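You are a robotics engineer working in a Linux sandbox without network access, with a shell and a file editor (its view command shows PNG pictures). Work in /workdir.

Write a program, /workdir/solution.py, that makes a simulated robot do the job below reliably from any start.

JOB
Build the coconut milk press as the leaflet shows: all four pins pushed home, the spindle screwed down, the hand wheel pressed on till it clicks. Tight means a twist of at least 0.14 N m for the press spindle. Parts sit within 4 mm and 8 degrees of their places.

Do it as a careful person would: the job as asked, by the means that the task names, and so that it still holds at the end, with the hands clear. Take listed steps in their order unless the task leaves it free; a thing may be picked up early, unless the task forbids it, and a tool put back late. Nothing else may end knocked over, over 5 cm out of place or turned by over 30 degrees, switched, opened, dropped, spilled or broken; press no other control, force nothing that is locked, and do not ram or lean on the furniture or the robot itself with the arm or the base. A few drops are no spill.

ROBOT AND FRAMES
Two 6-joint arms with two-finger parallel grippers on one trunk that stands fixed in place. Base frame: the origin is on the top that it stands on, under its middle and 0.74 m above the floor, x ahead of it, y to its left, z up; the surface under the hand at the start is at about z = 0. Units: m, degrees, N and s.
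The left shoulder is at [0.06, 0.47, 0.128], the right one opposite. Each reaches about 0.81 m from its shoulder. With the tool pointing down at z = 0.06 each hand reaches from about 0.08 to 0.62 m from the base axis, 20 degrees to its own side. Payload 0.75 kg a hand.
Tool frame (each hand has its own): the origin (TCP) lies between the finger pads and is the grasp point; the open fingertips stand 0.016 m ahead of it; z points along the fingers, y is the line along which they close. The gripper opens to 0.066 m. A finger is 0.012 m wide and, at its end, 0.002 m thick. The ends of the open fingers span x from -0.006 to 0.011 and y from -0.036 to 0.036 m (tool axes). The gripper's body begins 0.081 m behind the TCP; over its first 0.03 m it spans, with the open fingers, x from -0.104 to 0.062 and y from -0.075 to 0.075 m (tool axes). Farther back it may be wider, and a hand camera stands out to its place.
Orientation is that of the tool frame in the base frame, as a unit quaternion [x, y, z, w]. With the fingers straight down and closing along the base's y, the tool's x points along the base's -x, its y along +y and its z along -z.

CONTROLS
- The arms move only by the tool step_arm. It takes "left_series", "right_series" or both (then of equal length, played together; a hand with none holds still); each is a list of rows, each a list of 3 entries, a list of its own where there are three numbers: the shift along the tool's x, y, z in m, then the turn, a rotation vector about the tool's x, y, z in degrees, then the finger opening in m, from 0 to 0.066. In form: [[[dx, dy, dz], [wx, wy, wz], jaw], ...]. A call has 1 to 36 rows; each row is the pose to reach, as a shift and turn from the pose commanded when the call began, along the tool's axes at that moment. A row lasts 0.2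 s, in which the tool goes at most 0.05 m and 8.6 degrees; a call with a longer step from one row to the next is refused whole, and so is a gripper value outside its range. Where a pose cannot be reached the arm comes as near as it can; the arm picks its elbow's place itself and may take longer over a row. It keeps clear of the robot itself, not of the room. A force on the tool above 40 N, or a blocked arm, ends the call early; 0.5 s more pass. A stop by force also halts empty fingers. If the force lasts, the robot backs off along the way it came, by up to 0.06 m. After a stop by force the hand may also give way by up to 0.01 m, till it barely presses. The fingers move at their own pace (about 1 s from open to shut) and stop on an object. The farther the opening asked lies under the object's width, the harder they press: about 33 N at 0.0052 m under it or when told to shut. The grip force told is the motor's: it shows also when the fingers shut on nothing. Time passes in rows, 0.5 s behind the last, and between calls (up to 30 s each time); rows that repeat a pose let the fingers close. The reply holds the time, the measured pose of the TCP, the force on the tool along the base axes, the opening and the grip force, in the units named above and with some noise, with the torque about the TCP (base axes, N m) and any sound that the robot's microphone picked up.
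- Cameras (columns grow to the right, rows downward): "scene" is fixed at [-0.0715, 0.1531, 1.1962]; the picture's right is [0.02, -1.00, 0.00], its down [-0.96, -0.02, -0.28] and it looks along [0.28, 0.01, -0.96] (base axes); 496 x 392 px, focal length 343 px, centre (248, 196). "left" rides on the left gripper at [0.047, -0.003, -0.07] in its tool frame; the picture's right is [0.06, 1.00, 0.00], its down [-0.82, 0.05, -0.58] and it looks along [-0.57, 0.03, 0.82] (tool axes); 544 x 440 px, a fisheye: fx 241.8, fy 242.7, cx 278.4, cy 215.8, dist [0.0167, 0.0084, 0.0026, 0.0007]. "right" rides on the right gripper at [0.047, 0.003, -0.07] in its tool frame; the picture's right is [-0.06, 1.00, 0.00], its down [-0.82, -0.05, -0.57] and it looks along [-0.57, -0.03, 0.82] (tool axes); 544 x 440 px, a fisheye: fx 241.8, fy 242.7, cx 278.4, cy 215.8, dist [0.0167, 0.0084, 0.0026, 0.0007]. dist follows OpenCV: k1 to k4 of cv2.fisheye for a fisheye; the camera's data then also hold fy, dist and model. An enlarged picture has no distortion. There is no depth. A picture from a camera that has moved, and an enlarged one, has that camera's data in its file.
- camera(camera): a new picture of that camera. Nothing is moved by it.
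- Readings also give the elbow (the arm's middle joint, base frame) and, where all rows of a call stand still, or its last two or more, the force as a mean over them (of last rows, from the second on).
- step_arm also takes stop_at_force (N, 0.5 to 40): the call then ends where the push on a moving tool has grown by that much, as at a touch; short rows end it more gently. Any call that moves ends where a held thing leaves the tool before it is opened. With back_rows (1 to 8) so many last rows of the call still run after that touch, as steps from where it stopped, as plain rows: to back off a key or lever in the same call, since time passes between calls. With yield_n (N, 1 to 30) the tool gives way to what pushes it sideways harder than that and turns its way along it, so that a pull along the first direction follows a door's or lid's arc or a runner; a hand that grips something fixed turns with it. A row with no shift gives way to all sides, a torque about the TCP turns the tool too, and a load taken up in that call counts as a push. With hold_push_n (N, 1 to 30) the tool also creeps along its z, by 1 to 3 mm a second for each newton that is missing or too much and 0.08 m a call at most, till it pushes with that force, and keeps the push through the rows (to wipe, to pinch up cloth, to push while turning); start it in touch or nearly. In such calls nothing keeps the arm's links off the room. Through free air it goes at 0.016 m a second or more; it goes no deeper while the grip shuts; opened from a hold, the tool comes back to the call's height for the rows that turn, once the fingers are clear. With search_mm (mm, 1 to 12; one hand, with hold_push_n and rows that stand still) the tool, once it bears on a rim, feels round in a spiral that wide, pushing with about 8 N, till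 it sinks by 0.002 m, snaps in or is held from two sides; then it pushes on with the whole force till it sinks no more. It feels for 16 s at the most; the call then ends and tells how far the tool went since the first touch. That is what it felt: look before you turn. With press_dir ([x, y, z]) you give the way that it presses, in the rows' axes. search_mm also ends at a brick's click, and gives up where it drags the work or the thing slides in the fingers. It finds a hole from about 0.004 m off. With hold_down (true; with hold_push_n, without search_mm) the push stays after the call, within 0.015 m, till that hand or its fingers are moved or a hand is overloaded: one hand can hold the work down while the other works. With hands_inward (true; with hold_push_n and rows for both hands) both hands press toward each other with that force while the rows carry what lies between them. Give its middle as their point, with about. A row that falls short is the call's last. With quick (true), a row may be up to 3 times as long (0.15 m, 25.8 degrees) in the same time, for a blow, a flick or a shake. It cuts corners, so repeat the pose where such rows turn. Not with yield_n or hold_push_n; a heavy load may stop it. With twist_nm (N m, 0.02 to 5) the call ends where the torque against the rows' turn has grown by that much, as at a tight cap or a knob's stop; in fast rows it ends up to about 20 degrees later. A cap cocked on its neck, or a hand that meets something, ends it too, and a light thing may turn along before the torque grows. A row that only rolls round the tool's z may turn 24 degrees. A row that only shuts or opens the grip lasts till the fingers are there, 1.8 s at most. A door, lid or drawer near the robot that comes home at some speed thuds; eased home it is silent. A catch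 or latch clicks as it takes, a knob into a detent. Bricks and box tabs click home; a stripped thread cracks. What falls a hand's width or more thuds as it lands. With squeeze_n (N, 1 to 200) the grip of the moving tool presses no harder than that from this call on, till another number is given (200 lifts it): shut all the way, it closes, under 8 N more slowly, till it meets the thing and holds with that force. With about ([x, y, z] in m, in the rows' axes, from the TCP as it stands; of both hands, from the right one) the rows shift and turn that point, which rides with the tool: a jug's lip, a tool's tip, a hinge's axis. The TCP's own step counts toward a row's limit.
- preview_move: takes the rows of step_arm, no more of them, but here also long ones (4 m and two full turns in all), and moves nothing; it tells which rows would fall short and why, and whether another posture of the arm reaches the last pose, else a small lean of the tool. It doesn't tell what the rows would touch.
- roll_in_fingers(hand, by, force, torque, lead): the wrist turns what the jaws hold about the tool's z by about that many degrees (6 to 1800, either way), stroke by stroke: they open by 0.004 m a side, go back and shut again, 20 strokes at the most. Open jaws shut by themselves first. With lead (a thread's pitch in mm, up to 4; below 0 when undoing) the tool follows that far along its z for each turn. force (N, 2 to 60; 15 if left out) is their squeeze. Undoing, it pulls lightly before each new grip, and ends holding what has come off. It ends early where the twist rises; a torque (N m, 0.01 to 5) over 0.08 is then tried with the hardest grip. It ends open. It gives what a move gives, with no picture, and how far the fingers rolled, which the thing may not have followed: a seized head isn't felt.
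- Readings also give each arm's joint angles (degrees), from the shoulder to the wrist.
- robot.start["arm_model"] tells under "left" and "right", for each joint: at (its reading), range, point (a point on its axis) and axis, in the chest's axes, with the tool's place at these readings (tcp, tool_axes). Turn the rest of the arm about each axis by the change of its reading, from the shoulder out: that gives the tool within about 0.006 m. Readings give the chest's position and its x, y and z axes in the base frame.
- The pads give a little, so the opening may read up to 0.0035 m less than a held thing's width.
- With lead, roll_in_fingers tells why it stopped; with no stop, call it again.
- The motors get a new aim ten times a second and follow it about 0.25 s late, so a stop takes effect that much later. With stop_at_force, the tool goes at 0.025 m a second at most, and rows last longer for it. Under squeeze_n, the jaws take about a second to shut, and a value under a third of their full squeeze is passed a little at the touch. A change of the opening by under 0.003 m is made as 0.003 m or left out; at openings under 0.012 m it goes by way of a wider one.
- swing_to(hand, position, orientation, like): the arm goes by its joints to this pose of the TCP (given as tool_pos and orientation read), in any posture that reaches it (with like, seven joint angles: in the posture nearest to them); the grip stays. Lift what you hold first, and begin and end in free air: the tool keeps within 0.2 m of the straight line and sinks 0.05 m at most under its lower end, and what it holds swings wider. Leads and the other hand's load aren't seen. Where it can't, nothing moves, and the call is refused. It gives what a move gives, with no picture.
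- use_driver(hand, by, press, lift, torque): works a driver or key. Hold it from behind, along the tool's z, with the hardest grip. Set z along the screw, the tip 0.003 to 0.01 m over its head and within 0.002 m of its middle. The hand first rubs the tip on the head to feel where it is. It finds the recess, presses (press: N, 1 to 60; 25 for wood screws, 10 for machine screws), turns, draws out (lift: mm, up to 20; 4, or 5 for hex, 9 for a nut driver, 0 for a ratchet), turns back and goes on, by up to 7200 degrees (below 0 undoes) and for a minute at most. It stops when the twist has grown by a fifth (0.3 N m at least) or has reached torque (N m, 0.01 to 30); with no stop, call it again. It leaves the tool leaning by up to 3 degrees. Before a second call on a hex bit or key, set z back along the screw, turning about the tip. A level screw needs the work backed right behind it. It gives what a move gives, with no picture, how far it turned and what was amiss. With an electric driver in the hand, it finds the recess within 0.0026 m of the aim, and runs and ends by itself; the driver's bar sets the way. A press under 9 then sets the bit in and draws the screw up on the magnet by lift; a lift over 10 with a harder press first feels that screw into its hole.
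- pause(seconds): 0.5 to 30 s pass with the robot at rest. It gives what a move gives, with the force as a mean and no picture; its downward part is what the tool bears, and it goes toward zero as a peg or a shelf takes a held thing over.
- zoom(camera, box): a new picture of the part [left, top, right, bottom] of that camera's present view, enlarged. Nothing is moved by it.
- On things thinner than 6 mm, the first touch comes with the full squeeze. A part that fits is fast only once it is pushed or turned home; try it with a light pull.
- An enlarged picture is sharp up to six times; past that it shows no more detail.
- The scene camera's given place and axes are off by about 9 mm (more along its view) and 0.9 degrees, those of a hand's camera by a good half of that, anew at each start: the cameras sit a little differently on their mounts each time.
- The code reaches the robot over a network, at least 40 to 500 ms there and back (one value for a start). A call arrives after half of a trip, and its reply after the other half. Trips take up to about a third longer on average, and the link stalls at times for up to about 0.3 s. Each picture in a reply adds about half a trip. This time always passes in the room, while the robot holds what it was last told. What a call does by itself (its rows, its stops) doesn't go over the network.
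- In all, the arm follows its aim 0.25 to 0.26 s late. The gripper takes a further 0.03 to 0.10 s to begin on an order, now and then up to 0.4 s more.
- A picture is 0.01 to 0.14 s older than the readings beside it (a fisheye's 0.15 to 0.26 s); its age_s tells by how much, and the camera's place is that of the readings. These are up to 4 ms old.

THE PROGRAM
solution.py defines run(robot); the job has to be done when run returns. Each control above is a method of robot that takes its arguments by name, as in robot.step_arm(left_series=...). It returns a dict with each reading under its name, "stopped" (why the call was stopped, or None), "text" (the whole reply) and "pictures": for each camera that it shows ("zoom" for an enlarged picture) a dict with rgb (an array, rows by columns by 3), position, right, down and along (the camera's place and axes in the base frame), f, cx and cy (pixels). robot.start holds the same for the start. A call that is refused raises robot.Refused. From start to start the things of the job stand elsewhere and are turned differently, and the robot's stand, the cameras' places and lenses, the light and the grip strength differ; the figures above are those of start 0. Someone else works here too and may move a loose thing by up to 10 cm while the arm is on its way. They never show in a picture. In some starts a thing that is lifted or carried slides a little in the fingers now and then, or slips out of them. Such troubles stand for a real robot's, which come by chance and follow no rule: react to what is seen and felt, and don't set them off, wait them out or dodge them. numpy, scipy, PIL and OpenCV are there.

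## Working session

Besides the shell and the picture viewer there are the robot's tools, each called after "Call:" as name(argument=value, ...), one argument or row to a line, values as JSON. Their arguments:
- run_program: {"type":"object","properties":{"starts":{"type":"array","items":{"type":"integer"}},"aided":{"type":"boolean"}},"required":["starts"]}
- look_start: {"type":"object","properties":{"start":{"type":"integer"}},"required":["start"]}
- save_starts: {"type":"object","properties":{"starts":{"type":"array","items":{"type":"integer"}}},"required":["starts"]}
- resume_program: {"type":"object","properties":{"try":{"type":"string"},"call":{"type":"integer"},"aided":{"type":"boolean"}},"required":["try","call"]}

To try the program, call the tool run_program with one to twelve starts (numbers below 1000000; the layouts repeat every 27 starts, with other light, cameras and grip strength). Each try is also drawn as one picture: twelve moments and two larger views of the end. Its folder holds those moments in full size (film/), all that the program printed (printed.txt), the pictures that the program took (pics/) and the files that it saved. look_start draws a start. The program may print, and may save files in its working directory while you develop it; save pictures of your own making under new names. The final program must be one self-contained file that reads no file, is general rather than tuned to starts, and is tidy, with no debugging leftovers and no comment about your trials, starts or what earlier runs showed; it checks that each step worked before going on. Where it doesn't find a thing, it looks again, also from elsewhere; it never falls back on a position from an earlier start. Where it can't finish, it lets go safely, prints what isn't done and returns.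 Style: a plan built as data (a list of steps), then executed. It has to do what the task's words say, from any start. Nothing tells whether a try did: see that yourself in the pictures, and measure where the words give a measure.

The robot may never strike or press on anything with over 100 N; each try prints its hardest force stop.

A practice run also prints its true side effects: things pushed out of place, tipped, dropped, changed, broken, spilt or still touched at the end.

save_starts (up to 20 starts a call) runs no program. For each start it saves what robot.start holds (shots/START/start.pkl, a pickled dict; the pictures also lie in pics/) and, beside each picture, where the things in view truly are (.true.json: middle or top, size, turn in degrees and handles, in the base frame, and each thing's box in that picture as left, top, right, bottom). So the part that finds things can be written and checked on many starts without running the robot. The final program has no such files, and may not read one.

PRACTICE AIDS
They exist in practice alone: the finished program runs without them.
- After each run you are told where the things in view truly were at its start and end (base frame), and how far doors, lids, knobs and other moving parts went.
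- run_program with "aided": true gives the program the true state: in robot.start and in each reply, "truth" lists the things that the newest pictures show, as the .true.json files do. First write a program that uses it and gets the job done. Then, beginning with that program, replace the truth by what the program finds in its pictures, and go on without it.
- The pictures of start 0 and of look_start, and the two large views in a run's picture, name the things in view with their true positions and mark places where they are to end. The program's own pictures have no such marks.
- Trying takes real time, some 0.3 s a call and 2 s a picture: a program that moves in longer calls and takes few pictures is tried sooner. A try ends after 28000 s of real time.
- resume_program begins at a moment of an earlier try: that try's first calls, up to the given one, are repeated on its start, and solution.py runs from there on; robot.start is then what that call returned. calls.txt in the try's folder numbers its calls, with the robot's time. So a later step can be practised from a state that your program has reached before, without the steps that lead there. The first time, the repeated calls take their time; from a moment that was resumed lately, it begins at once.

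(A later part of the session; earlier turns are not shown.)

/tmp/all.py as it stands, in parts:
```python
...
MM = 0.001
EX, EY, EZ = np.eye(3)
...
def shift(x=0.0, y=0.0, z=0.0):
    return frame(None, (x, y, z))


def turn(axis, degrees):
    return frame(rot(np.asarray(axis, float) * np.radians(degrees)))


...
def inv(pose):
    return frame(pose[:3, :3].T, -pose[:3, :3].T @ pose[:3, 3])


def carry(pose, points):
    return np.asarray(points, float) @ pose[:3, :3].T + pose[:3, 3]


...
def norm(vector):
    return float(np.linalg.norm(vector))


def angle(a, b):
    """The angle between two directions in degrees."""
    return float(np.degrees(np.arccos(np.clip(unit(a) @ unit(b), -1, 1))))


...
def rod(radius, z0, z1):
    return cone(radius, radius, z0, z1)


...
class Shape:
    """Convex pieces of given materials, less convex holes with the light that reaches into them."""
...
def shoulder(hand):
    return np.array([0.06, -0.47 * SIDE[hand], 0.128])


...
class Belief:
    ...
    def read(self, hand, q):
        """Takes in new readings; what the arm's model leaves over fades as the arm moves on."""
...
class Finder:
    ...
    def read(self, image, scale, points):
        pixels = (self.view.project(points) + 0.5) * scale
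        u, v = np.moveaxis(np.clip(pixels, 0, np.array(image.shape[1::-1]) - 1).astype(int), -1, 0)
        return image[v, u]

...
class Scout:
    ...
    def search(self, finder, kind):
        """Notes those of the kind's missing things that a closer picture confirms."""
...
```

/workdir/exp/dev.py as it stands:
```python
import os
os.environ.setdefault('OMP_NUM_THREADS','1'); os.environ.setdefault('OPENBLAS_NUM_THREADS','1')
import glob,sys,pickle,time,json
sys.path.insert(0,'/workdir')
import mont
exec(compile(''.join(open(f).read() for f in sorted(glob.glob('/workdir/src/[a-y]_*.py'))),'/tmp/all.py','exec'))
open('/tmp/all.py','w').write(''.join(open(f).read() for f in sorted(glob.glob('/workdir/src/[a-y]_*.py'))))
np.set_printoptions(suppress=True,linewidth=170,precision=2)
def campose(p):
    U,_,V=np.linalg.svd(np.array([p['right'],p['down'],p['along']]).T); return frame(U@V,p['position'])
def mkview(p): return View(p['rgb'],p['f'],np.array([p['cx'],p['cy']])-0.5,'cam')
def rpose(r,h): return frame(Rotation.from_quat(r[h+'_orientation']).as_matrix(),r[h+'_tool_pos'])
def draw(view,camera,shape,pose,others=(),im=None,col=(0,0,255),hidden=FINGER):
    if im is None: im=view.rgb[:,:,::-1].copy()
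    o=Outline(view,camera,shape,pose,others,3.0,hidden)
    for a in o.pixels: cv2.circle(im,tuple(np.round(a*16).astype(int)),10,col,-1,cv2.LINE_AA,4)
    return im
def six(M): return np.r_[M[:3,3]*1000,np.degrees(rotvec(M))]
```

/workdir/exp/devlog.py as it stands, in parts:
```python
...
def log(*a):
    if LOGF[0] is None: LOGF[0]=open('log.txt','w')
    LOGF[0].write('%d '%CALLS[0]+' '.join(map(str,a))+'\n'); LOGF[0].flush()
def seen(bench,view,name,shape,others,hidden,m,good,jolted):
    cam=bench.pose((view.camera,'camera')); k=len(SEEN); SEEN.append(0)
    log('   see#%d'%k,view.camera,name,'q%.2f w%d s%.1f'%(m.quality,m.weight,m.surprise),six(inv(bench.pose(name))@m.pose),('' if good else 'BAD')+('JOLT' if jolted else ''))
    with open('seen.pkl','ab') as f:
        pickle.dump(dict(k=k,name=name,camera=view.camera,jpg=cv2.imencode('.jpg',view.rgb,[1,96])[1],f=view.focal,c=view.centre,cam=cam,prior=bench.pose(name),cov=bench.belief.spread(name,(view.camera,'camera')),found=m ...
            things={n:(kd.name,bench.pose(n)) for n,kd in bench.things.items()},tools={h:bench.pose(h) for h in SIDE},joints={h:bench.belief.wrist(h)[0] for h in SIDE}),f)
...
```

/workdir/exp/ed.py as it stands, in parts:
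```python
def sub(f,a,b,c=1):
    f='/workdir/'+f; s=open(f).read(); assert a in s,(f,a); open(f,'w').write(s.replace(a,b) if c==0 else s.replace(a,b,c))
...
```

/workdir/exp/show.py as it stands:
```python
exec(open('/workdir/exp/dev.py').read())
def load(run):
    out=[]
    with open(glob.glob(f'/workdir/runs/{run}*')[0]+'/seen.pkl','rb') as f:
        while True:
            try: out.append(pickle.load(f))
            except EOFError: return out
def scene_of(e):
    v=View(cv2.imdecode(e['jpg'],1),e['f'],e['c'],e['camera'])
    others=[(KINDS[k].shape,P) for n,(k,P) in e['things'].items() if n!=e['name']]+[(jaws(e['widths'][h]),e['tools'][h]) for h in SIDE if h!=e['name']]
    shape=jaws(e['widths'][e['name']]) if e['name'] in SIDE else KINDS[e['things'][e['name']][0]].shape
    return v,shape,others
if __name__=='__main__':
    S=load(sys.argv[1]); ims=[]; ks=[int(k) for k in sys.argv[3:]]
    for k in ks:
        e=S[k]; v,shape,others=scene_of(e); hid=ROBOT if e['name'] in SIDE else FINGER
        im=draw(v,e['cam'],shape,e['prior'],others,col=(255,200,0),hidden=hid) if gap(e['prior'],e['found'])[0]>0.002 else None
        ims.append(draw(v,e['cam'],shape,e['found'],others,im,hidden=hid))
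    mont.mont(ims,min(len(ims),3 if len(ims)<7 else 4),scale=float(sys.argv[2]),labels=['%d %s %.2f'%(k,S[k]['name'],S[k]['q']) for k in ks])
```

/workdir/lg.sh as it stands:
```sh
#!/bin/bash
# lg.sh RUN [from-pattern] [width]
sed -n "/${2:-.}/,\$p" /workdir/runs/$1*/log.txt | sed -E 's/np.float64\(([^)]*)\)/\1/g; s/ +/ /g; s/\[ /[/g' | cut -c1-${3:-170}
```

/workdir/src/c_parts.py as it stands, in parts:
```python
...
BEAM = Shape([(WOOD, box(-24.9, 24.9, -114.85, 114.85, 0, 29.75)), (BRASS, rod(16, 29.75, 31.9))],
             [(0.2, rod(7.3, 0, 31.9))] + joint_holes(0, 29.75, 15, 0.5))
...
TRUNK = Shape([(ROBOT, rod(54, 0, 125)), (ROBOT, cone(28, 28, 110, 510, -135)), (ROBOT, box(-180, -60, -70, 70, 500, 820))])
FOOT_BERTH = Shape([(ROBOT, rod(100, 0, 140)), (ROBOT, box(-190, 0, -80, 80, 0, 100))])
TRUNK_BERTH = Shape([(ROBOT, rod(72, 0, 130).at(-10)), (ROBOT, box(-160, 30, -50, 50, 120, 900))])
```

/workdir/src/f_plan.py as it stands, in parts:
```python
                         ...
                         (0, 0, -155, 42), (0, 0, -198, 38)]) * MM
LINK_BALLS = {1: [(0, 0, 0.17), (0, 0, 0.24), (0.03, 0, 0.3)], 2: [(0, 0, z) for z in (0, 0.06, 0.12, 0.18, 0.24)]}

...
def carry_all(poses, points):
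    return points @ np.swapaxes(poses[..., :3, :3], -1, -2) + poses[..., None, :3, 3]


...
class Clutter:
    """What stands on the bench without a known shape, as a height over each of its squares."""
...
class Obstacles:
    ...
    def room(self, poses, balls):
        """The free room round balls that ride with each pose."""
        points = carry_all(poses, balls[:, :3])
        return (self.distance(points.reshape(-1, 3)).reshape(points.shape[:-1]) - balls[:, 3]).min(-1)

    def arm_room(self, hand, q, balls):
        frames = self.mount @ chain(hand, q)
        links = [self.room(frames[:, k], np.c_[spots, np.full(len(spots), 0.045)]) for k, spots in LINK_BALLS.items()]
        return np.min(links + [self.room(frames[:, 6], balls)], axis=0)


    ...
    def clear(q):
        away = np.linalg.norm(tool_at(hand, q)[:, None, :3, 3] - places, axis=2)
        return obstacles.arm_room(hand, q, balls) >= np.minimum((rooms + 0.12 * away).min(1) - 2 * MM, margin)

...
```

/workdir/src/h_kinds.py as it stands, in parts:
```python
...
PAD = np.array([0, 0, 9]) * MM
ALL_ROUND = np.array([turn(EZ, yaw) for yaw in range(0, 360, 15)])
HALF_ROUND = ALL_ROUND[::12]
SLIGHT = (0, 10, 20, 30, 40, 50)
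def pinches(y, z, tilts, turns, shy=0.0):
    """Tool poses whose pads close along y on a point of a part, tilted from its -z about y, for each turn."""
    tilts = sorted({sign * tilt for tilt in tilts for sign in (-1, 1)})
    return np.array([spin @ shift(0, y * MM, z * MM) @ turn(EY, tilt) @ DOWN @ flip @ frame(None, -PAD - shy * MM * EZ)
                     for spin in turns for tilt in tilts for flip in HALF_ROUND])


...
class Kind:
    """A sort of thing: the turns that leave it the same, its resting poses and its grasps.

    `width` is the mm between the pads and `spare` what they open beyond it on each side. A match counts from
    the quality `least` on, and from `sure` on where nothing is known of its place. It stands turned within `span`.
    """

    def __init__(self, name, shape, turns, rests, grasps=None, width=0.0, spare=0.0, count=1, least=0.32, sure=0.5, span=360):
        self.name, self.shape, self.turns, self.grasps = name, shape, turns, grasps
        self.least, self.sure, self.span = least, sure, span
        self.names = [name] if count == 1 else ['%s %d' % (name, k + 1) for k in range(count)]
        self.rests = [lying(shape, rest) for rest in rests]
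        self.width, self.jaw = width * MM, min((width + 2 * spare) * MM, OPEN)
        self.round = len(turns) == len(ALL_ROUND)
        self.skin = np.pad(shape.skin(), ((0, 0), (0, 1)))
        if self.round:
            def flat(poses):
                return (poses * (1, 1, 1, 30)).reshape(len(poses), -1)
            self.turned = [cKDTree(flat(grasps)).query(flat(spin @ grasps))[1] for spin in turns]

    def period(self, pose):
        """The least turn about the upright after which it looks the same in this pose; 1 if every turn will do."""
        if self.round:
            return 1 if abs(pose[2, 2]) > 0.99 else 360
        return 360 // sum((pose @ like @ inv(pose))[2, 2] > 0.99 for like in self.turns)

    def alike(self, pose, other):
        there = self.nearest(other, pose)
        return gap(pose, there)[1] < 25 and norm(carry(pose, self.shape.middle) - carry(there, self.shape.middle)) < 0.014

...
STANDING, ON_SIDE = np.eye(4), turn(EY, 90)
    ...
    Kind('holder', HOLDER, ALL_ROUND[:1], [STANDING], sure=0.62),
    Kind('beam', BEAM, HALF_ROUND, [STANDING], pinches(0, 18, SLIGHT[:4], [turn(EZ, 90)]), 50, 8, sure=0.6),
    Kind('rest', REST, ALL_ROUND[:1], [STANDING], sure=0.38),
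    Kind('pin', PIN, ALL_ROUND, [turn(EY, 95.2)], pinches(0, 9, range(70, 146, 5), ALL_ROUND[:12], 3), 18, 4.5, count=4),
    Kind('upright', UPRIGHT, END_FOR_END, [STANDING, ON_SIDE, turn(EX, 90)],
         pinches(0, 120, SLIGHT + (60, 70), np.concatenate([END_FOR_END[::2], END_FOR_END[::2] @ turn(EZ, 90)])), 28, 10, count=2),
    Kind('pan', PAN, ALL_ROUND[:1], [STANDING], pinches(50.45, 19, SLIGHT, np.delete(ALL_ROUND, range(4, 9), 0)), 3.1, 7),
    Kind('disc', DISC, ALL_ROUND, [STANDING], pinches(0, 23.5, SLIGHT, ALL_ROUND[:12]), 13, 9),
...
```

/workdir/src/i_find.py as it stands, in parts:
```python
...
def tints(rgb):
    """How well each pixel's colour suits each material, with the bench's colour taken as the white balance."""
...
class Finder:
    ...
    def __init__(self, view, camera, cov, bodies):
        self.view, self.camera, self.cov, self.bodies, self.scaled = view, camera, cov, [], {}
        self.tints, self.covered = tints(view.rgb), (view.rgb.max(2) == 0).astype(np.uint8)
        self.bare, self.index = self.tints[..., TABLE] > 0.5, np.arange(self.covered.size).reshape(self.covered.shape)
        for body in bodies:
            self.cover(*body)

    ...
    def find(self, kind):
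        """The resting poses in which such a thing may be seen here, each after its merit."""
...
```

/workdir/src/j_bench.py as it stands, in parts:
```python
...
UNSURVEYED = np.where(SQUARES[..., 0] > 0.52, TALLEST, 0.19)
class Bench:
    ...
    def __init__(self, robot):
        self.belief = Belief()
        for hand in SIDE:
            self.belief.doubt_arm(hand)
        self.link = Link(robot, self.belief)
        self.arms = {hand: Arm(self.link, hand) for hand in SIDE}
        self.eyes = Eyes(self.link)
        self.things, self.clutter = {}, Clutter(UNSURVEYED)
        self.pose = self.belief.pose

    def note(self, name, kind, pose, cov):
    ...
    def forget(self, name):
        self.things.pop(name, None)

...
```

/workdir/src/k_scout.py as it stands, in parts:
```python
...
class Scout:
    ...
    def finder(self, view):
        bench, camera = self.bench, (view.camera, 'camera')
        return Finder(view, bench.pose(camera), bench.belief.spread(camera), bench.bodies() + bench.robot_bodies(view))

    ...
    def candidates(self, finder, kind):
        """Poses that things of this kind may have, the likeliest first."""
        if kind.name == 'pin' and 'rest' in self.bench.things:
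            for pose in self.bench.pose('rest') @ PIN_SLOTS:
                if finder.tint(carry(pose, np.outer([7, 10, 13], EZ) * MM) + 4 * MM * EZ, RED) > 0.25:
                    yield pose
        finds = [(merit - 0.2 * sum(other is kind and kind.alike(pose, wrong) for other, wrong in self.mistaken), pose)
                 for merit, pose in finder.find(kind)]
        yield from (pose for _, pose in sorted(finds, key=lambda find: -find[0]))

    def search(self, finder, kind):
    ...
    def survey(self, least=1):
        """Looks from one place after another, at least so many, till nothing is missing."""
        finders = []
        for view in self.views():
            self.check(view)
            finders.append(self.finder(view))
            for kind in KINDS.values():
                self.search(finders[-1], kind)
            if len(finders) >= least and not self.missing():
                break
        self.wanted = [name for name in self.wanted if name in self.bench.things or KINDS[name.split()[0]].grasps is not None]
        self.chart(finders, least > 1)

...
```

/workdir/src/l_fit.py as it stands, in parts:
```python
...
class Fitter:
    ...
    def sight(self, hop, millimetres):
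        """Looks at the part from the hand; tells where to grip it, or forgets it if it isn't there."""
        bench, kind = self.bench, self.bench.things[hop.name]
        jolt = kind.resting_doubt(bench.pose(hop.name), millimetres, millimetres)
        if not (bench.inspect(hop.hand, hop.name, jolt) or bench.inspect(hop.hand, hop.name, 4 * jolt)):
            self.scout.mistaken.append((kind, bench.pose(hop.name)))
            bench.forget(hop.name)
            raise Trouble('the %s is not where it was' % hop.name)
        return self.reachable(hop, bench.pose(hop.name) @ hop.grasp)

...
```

```bash
cd /workdir; ./lg.sh 030_start8 "^446" | awk '$1<473' | cut -c1-100; python3 exp/show.py 030_start8 0.75 248 250 264
```

```text
446 see#246 left pin 1 q0.65 w140 s0.5 [-0.2 0.1 0.1 0.1 0.2 0. ] 
447 see#247 left base q0.80 w309 s0.8 [-0. 0. -0.3 -0. -0. -0. ] 
449 see#248 left pin 1 q0.65 w143 s0.2 [-0. -0. 0. -0. -0. 0.] 
450 see#249 left base q0.76 w342 s1.4 [-0.1 0.1 -0.2 -0. -0.1 0. ] 
453 hover [0. 0. 0.]
453 off [-26.2 -0.1 0.6] [-2.7, 6.0, -3.3]
454 off [-21.1 -0.4 0.8] [-4.1, 11.0, -4.1]
455 off [-20.5 0.3 0.2] [-3.6, 9.5, -2.2]
456 see#250 left pin 1 q0.61 w140 s0.4 [0. -0. -0. -0. 0.3 0. ] 
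456 off [-22.2 -0.5 -0.3] [-3.6, 9.5, -2.2]
458 see#251 left pin 1 q0.65 w147 s0.6 [-0. 0. 0. 0. -0.2 0. ] 
459 see#252 left base q0.75 w346 s1.4 [-0. 0.2 -0.1 -0. -0.1 -0. ] 
460 hover [0. 0. 0.]
460 off [-25.8 0.4 -0. ] [1.8, -3.3, -0.9]
461 off [-21.5 -0.6 1.5] [-2.9, 6.4, -2.7]
462 off [-21.5 -1.4 1.7] [-0.2, -1.9, -0.3]
463 off [-20.7 -0.6 0.7] [0.5, -2.4, -2.2]
464 see#253 left pin 1 q0.61 w141 s0.6 [0.1 0. -0.1 -0. 0.3 0. ] 
464 off [-22.6 -1.5 -0.1] [0.5, -2.4, -2.2]
466 see#254 left pin 1 q0.64 w142 s1.0 [-0.1 0. 0.1 0. -0.3 0. ] 
467 see#255 left base q0.76 w416 s1.5 [-0. -0.1 0. 0.1 0.1 -0. ] 
468 hover [0. 1.4 0. ]
468 off [-25.8 1.6 0.3] [1.2, -0.4, -1.7]
469 off [-21.5 1.2 1.1] [-4.2, 11.0, -3.8]
470 off [-20.4 0.9 0.2] [-1.1, 4.4, -1.1]
471 see#256 left pin 1 q0.58 w147 s0.5 [0.1 0. -0.1 0. 0.3 0. ] 
471 off [-22.2 -0.1 -0.4] [-1.1, 4.4, -1.1]
```

View /tmp/a.png

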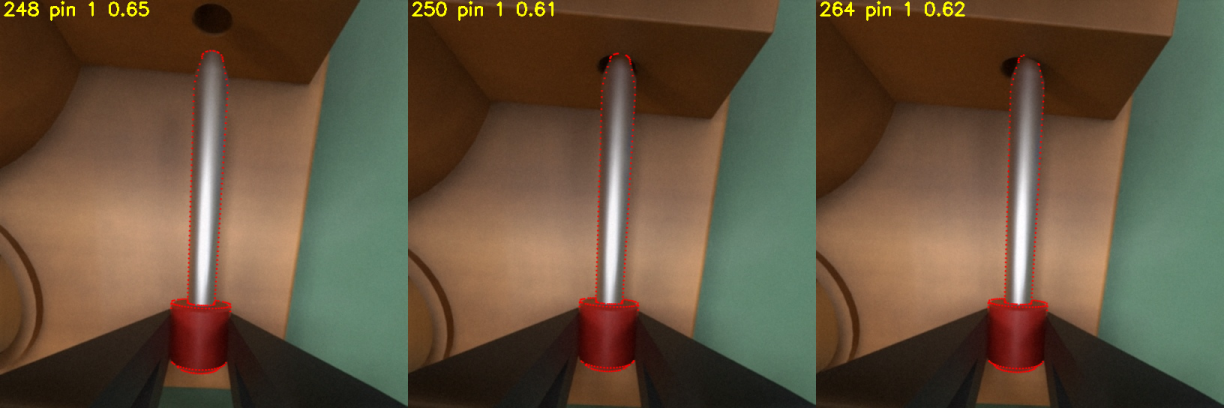

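```bash
cd /workdir; cat > exp/pinb.py <<'EOF'
exec(open('/workdir/exp/show.py').read().split("if __name__")[0])
import re
for d in sorted(glob.glob('/workdir/runs/%s*'%sys.argv[1])):
    S=load(d.split('/')[-1]+'/../'+d.split('/')[-1]) if 0 else None
    out=[]
    with open(d+'/seen.pkl','rb') as f:
        S=[]
        while True:
            try: e=pickle.load(f); e.pop('jpg'); S.append(e)
            except EOFError: break
    offs=[];last=None;res=[]
    for l in open(d+'/log.txt'):
        m=re.search(r'see#(\d+) (left|right) pin',l)
        if m: last=int(m.group(1))
        if ' hover' in l: offs=[]; k=last
        m=re.search(r'  off \[(.*?)\]',l)
        if m:
            v=np.array(m.group(1).split(),float); offs.append(v)
            if len(offs)>3 and offs[0][0]<-24 and v[0]>-2 and offs[-2][0]<-2:
                e=S[k]; H=inv(e['tools'][e['camera']])@e['found']; c=carry(inv(e['found']),e['cam'][:3,3])
                res.append('%s%.0f/%.0f:%+.1f'%('U' if e['found'][2,3]>0.1 else 'L',angle(H[:3,2],EZ),c[2]*1000,(v[2]+offs[-2][2])/2))
    print(d.split('_')[-1],' '.join(res))
EOF
python3 exp/pinb.py 030;python3 exp/pinb.py 029
```

```text
start0 L74/28:-0.5 L95/-24:-0.2 U100/-17:+0.9 U105/-11:+1.0
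start10 L75/33:-0.9 L96/-34:+0.0 U105/-17:+0.0 U111/-6:+0.5
start11 L74/33:-0.3 L95/-32:-0.9 U91/-39:+0.7 U95/-31:-1.1
start12 
start2 L74/34:-0.5 L96/-31:+0.4 U100/-24:-0.6 U110/-10:-1.6
start3 L75/25:-0.3 L95/-21:-0.6 U95/-22:-0.9 U100/-15:-0.8
start4 
start5 L74/33:-0.6 L91/-41:+0.1 U91/-40:+0.2 U95/-33:-0.8
start6 L74/32:-0.9 L95/-28:-0.2 U100/-21:-1.6
start7 L74/34:-0.7 L96/-33:-0.3 U100/-26:+1.0 U105/-18:+0.5
start8 L70/20:-0.9 L91/-38:-0.2 U90/-38:-0.9 U95/-31:+0.5
start9 L73/27:-0.3 L95/-33:-0.6 U105/-15:-2.9 U105/-15:+0.2
start0 L75/26:-0.6
start1 L75/31:-0.6 L73/29:-0.9 U91/-34:-0.2 U91/-35:-0.4 U87/49:-1.8
start4 L75/33:-0.8 L90/-36:-0.4 L76/36:-1.4 U91/-37:-0.1
start7 L75/36:-0.7 L91/-41:-0.9
```

```bash
cd /workdir; ./lg.sh 030_start11 "hops ..'spindle'" | awk '$1<652' | grep -vE "find|scene" | cut -c1-110; grep -A4 -E "^#64[6-9] " runs/030_start11/texts.txt | grep -E "^#|clock|left_tool_pos|stopped" | tr '\n' ' '; echo; for d in runs/029* runs/030*; do echo -n "${d#runs/}: "; awk '/in hand/{h=1} /CHECKP|hops|offset/{h=0} h&&/JOLT/&&!/base|BAD/{print $1,$4,$0}' $d/log.txt | sed -E 's/ +/ /g; s/^([0-9]+) ([a-z]+) .*(\[.*\]).*/\1 \2 \3/' | tr '\n' ';' | cut -c1-330; echo; done
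```

```text
637 hops [('spindle', 'l', 'beam', 4.8)] tilt 40
637 go left 3 [89. 17. 115. -39. 71. -47.] 0.022
640 see#305 left spindle q0.33 w173 s0.9 [-0.6 -6. -0.5 -2.9 -0. 0.5] JOLT
643 see#306 left spindle q0.39 w169 s1.8 [-0.4 1.4 0.2 1.9 -0.2 -0.3] JOLT
647 at grasp [0.8 -0.4 -0.4 -0. -0. 0.1]
648 gripped 0.0288 33.2
649 TROUBLE the left arm was stopped in row 7 (left hand): the held thing left the tool; the commanded pose is
#646 step_arm clock: 1361.7 left_tool_pos: [0.2043, 0.1642, 0.0252] #647 step_arm clock: 1363.4 left_tool_pos: [0.2043, 0.1639, 0.0254] #648 step_arm clock: 1365.3 left_tool_pos: [0.2043, 0.1637, 0.0255] #649 step_arm clock: 1367.9 left_tool_pos: [0.2051, 0.1631, 0.071] 
029_start0: 188 pin [0. 0.2 1.5 1.1 0. 0. ];

029_start1: 193 disc [ 0.1 0.4 -5.2 0.4 -0.1 -0. ];254 plunger [ 0.1 -0. -3.2 -0. -0. -0. ];418 pin [ 0.2 -0.1 -0.1 -0.4 -1.5 -0. ];564 pin [ 5. -0.4 0.2 0. -2.6 0. ];702 spindle [-8.2 -0.8 0.3 0.1 5.3 -0. ];872 wheel [-0.1 0.2 -3.4 0.9 0.5 0.2];888 wheel [ 0.2 0.4 -8.5 -0.4 0.5 -0.5];

029_start4: 161 pan [ 0.3 -2.4 2.1 -1.9 1.6 -0.4];175 pan [-0.8 1.8 -1.4 0.1 0.4 0.6];558 pin [ 5.5 -0. -0.7 -0.3 -3.2 -0. ];681 pin [ 6.2 -0. -0.2 0.3 -3. -0. ];

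029_start7: 471 pin [0.8 7.8 0.5 4.9 0.6 0. ];473 pin [-0. 1.3 0.4 1.2 0. 0.1];563 pin [ 5.5 0.7 -0.5 0.7 -3.6 -0. ];

030_start0: 440 spindle [-0.1 0.5 -0.8 0.9 -0. -0.2];520 pin [ 4.7 0.5 -0.4 1.1 -2.8 -0. ];570 pin [ 5.2 0.3 -0.2 0.5 -4.2 -0. ];620 pin [ 5.5 -0.5 -1.5 -0.2 -0.9 0. ];

030_start10: 390 pin [ 1.7 -4.9 1.4 0.2 0.6 -0. ];497 pin [ 5.6 -0.6 -0.5 -0.3 -3.3 -0. ];567 pin [ 7.3 0.3 -0.5 0.3 -3. 0. ];840 wheel [-0. 0. -6.3 -0. 0.1 0.1];

030_start11: 217 sleeve [ 1.2 -2.6 -0.2 -2.3 -1. 0. ];292 upright [ 0.1 -0.8 -2.2 -0.4 -0. -0.1];411 rest [-0.4 1.2 -0.1 0. 0. -0.6];411 pin [ 0. 0.4 -0.8 -0.5 0. 0. ];411 pin [ 0. 0.7 0. -0.1 -0. -0. ];505 pin [ 5.1 0.1 -0.1 0.7 -3.4 -0. ];565 pin [ 5.2 0.9 -0. 0.6 -2.6 -0. ];680 spindle [-2.1 -1.3 0.9 -0.6 -0.2 -0. ];856 wheel [-0.3 -0.4 -

030_start12: 
030_start2: 495 pin [ 5.7 0.5 -0.8 -0.6 -3.5 0. ];

030_start3: 223 sleeve [ 2.8 -1. -0.2 -0.8 -2.3 0. ];489 spindle [-0. 0.5 -0. 1.3 0. -0.2];489 pin [ 0. -0.2 -0.4 1.5 0. 0. ];508 pin [-0.1 0. 0.3 0. -2.3 -0. ];916 wheel [-0.4 0.3 -7.9 -0.2 -0.2 0. ];

030_start4: 
030_start5: 510 pin [ 5.6 0.2 -0.5 0.9 -2.9 -0. ];565 pin [ 5.5 0.4 -0.7 0.8 -3. -0. ];862 wheel [-0.1 0. -6.9 0.1 -0.1 0.2];

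030_start6: 479 pin [ 5.3 0.6 -0.6 0.9 -3.4 0. ];549 pin [ 3.7 0.7 -0.5 0.2 -4.1 0. ];

030_start7: 160 wheel [-1.4 1.6 -0. -0. 0. 0.3];535 pin [ 5.8 1.1 -0.6 1.2 -3.4 -0. ];591 pin [ 6.2 0.4 -0.6 1. -3. -0. ];

030_start8: 317 upright [-0.2 0. -2.2 0. 0.1 -0.2];620 pin [ 6.2 0.5 -0.2 0.9 -3.2 -0. ];939 wheel [ 0.7 0.2 -5.6 -0.1 -0. 0.1];

030_start9: 158 pan [-0.8 -0. 0. -0. 0. 3.3];461 rest [-0.2 0.9 -0. -0. 0.1 0.3];701 pin [ 5.2 -0.7 -5. -0. -0.9 0. ];941 wheel [-0.1 -0. -6.6 0.3 0. 0.1];
```

```bash
cd /workdir; cp -r src /tmp/src_bak6; python3 - <<'EOF'
exec(open('/workdir/exp/ed.py').read())
# kinds
sub('src/h_kinds.py','''    the quality `least` on, and from `sure` on where nothing is known of its place. It stands turned within `span`.
''','''    the quality `least` on, and from `sure` on where nothing is known of its place. It stands turned within `span`.
    `heft` is what a metre between the pads and its middle adds to the cost of a grasp.
''')
sub('src/h_kinds.py','''    def __init__(self, name, shape, turns, rests, grasps=None, width=0.0, spare=0.0, count=1, least=0.32, sure=0.5, span=360):
''','''    def __init__(self, name, shape, turns, rests, grasps=None, width=0.0, spare=0.0, count=1, least=0.32, sure=0.5,
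                 span=360, heft=0.0):
''')
sub('src/h_kinds.py','''        self.least, self.sure, self.span = least, sure, span
''','''        self.least, self.sure, self.span, self.heft = least, sure, span, heft
''')
sub('src/h_kinds.py','''    def period(self, pose):''','''    def strain(self, grasps):
        return self.heft * np.linalg.norm(grasps[:, :3] @ np.r_[PAD, 1] - self.shape.middle, axis=1)

    def period(self, pose):''')
sub('src/h_kinds.py','''    Kind('beam', BEAM, HALF_ROUND, [STANDING], pinches(0, 18, SLIGHT[:4], [turn(EZ, 90)]), 50, 8, sure=0.6),
''','''    Kind('beam', BEAM, HALF_ROUND, [STANDING],
         pinches(0, 18, SLIGHT[:5], [shift(y=y * MM) @ turn(EZ, 90) for y in range(-45, 46, 15)]), 50, 5, sure=0.6, heft=50),
''')
sub('src/h_kinds.py','''[turn(EY, 95.2)], pinches(0, 9, range(70, 146, 5), ALL_ROUND[:12], 3), 18, 4.5, count=4),
''','''[turn(EY, 95.2)],
         np.concatenate([pinches(0, 9, range(70, 146, 5), ALL_ROUND[:12], 3), pinches(0, 8, range(50, 66, 5), ALL_ROUND[:12], 5)]),
         18, 4.5, count=4, least=0.22),
''')
# own foot
sub('src/c_parts.py',"FOOT_BERTH = Shape([(ROBOT, rod(100, 0, 140)), ","FOOT_BERTH = Shape([(ROBOT, rod(100, 0, 140)), (ROBOT, rod(60, 140, 190)), ")
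sub('src/f_plan.py',"LINK_BALLS = {","RAIL_ENDS, RAIL_BERTH = np.array([(0, -63, -85), (0, 63, -85)]) * MM, 0.143\nLINK_BALLS = {")
sub('src/f_plan.py','''        return np.min(links + [self.room(frames[:, 6], balls)], axis=0)
''','''        rail = np.linalg.norm(carry_all(frames[:, 6], RAIL_ENDS) - shoulder(hand), axis=2).min(1) - RAIL_BERTH
        return np.min(links + [rail, self.room(frames[:, 6], balls)], axis=0)
''')
# bench
sub('src/j_bench.py','''        self.things, self.clutter = {}, Clutter(UNSURVEYED)
        self.pose = self.belief.pose
''','''        self.things, self.imagined, self.clutter = {}, {}, Clutter(UNSURVEYED)

    def pose(self, name):
        return self.imagined[name] if name in self.imagined else self.belief.pose(name)

    @contextlib.contextmanager
    def imagining(self, poses):
        """Lets things stand elsewhere for a while, to plan ahead."""
        self.imagined = poses
        try:
            yield
        finally:
            self.imagined = {}
''')
# scout
sub('src/k_scout.py','''        finds = [(merit - 0.2 * sum(other is kind and kind.alike(pose, wrong) for other, wrong in self.mistaken), pose)
                 for merit, pose in finder.find(kind)]
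        yield from (pose for _, pose in sorted(finds, key=lambda find: -find[0]))
''','''        finds = [(merit - 0.2 * self.doubts(kind, pose), pose) for merit, pose in finder.find(kind)]
        yield from (pose for _, pose in sorted(finds, key=lambda find: -find[0]))

    def doubts(self, kind, pose):
        """How much speaks against a find: earlier mistakes there, and a place among the other things far to the side."""
        aside = abs(carry(pose, kind.shape.middle)[1] - self.bench.pose('base')[1, 3])
        return sum(other is kind and kind.alike(pose, wrong) for other, wrong in self.mistaken) + (aside > 0.51)

    def distrust(self, name):
        self.mistaken.append((self.bench.things[name], self.bench.pose(name)))
        self.bench.forget(name)
''')
sub('src/k_scout.py','''                self.search(finders[-1], kind)
''','''                self.search(finders[-1], kind)
            finders[-1].scaled.clear()
''')
sub('src/l_fit.py','''            self.scout.mistaken.append((kind, bench.pose(hop.name)))
            bench.forget(hop.name)
''','''            self.scout.distrust(hop.name)
''')
sub('src/i_find.py',"np.arange(self.covered.size).reshape","np.arange(self.covered.size, dtype=np.int32).reshape")
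EOF
python3 - <<'EOF'
exec(open('/workdir/exp/dev.py').read())
print(tints(np.zeros((8,8,3),np.uint8)+100).dtype, FINGER)
EOF
```

```text
float32 10
```

```bash
cd /workdir; ls; wc -l src/*.py; cat mk.sh
```

```text
__pycache__
data
exp
lg.sh
mk.sh
mont.py
odd.sh
pics
runs
shots
solution.py
src
start0
   114 src/a_geom.py
   206 src/b_shapes.py
    84 src/c_parts.py
   198 src/d_vision.py
   211 src/e_arm.py
   133 src/f_plan.py
   250 src/g_motion.py
   107 src/h_kinds.py
   195 src/i_find.py
   199 src/j_bench.py
   149 src/k_scout.py
   390 src/l_fit.py
   171 src/m_build.py
    73 src/n_run.py
  2480 total
#!/bin/bash
# dev build
cd /workdir; cat src/[a-y]_*.py exp/devlog.py ${1:+exp/$1.py} > solution.py; python3 -m py_compile solution.py
```

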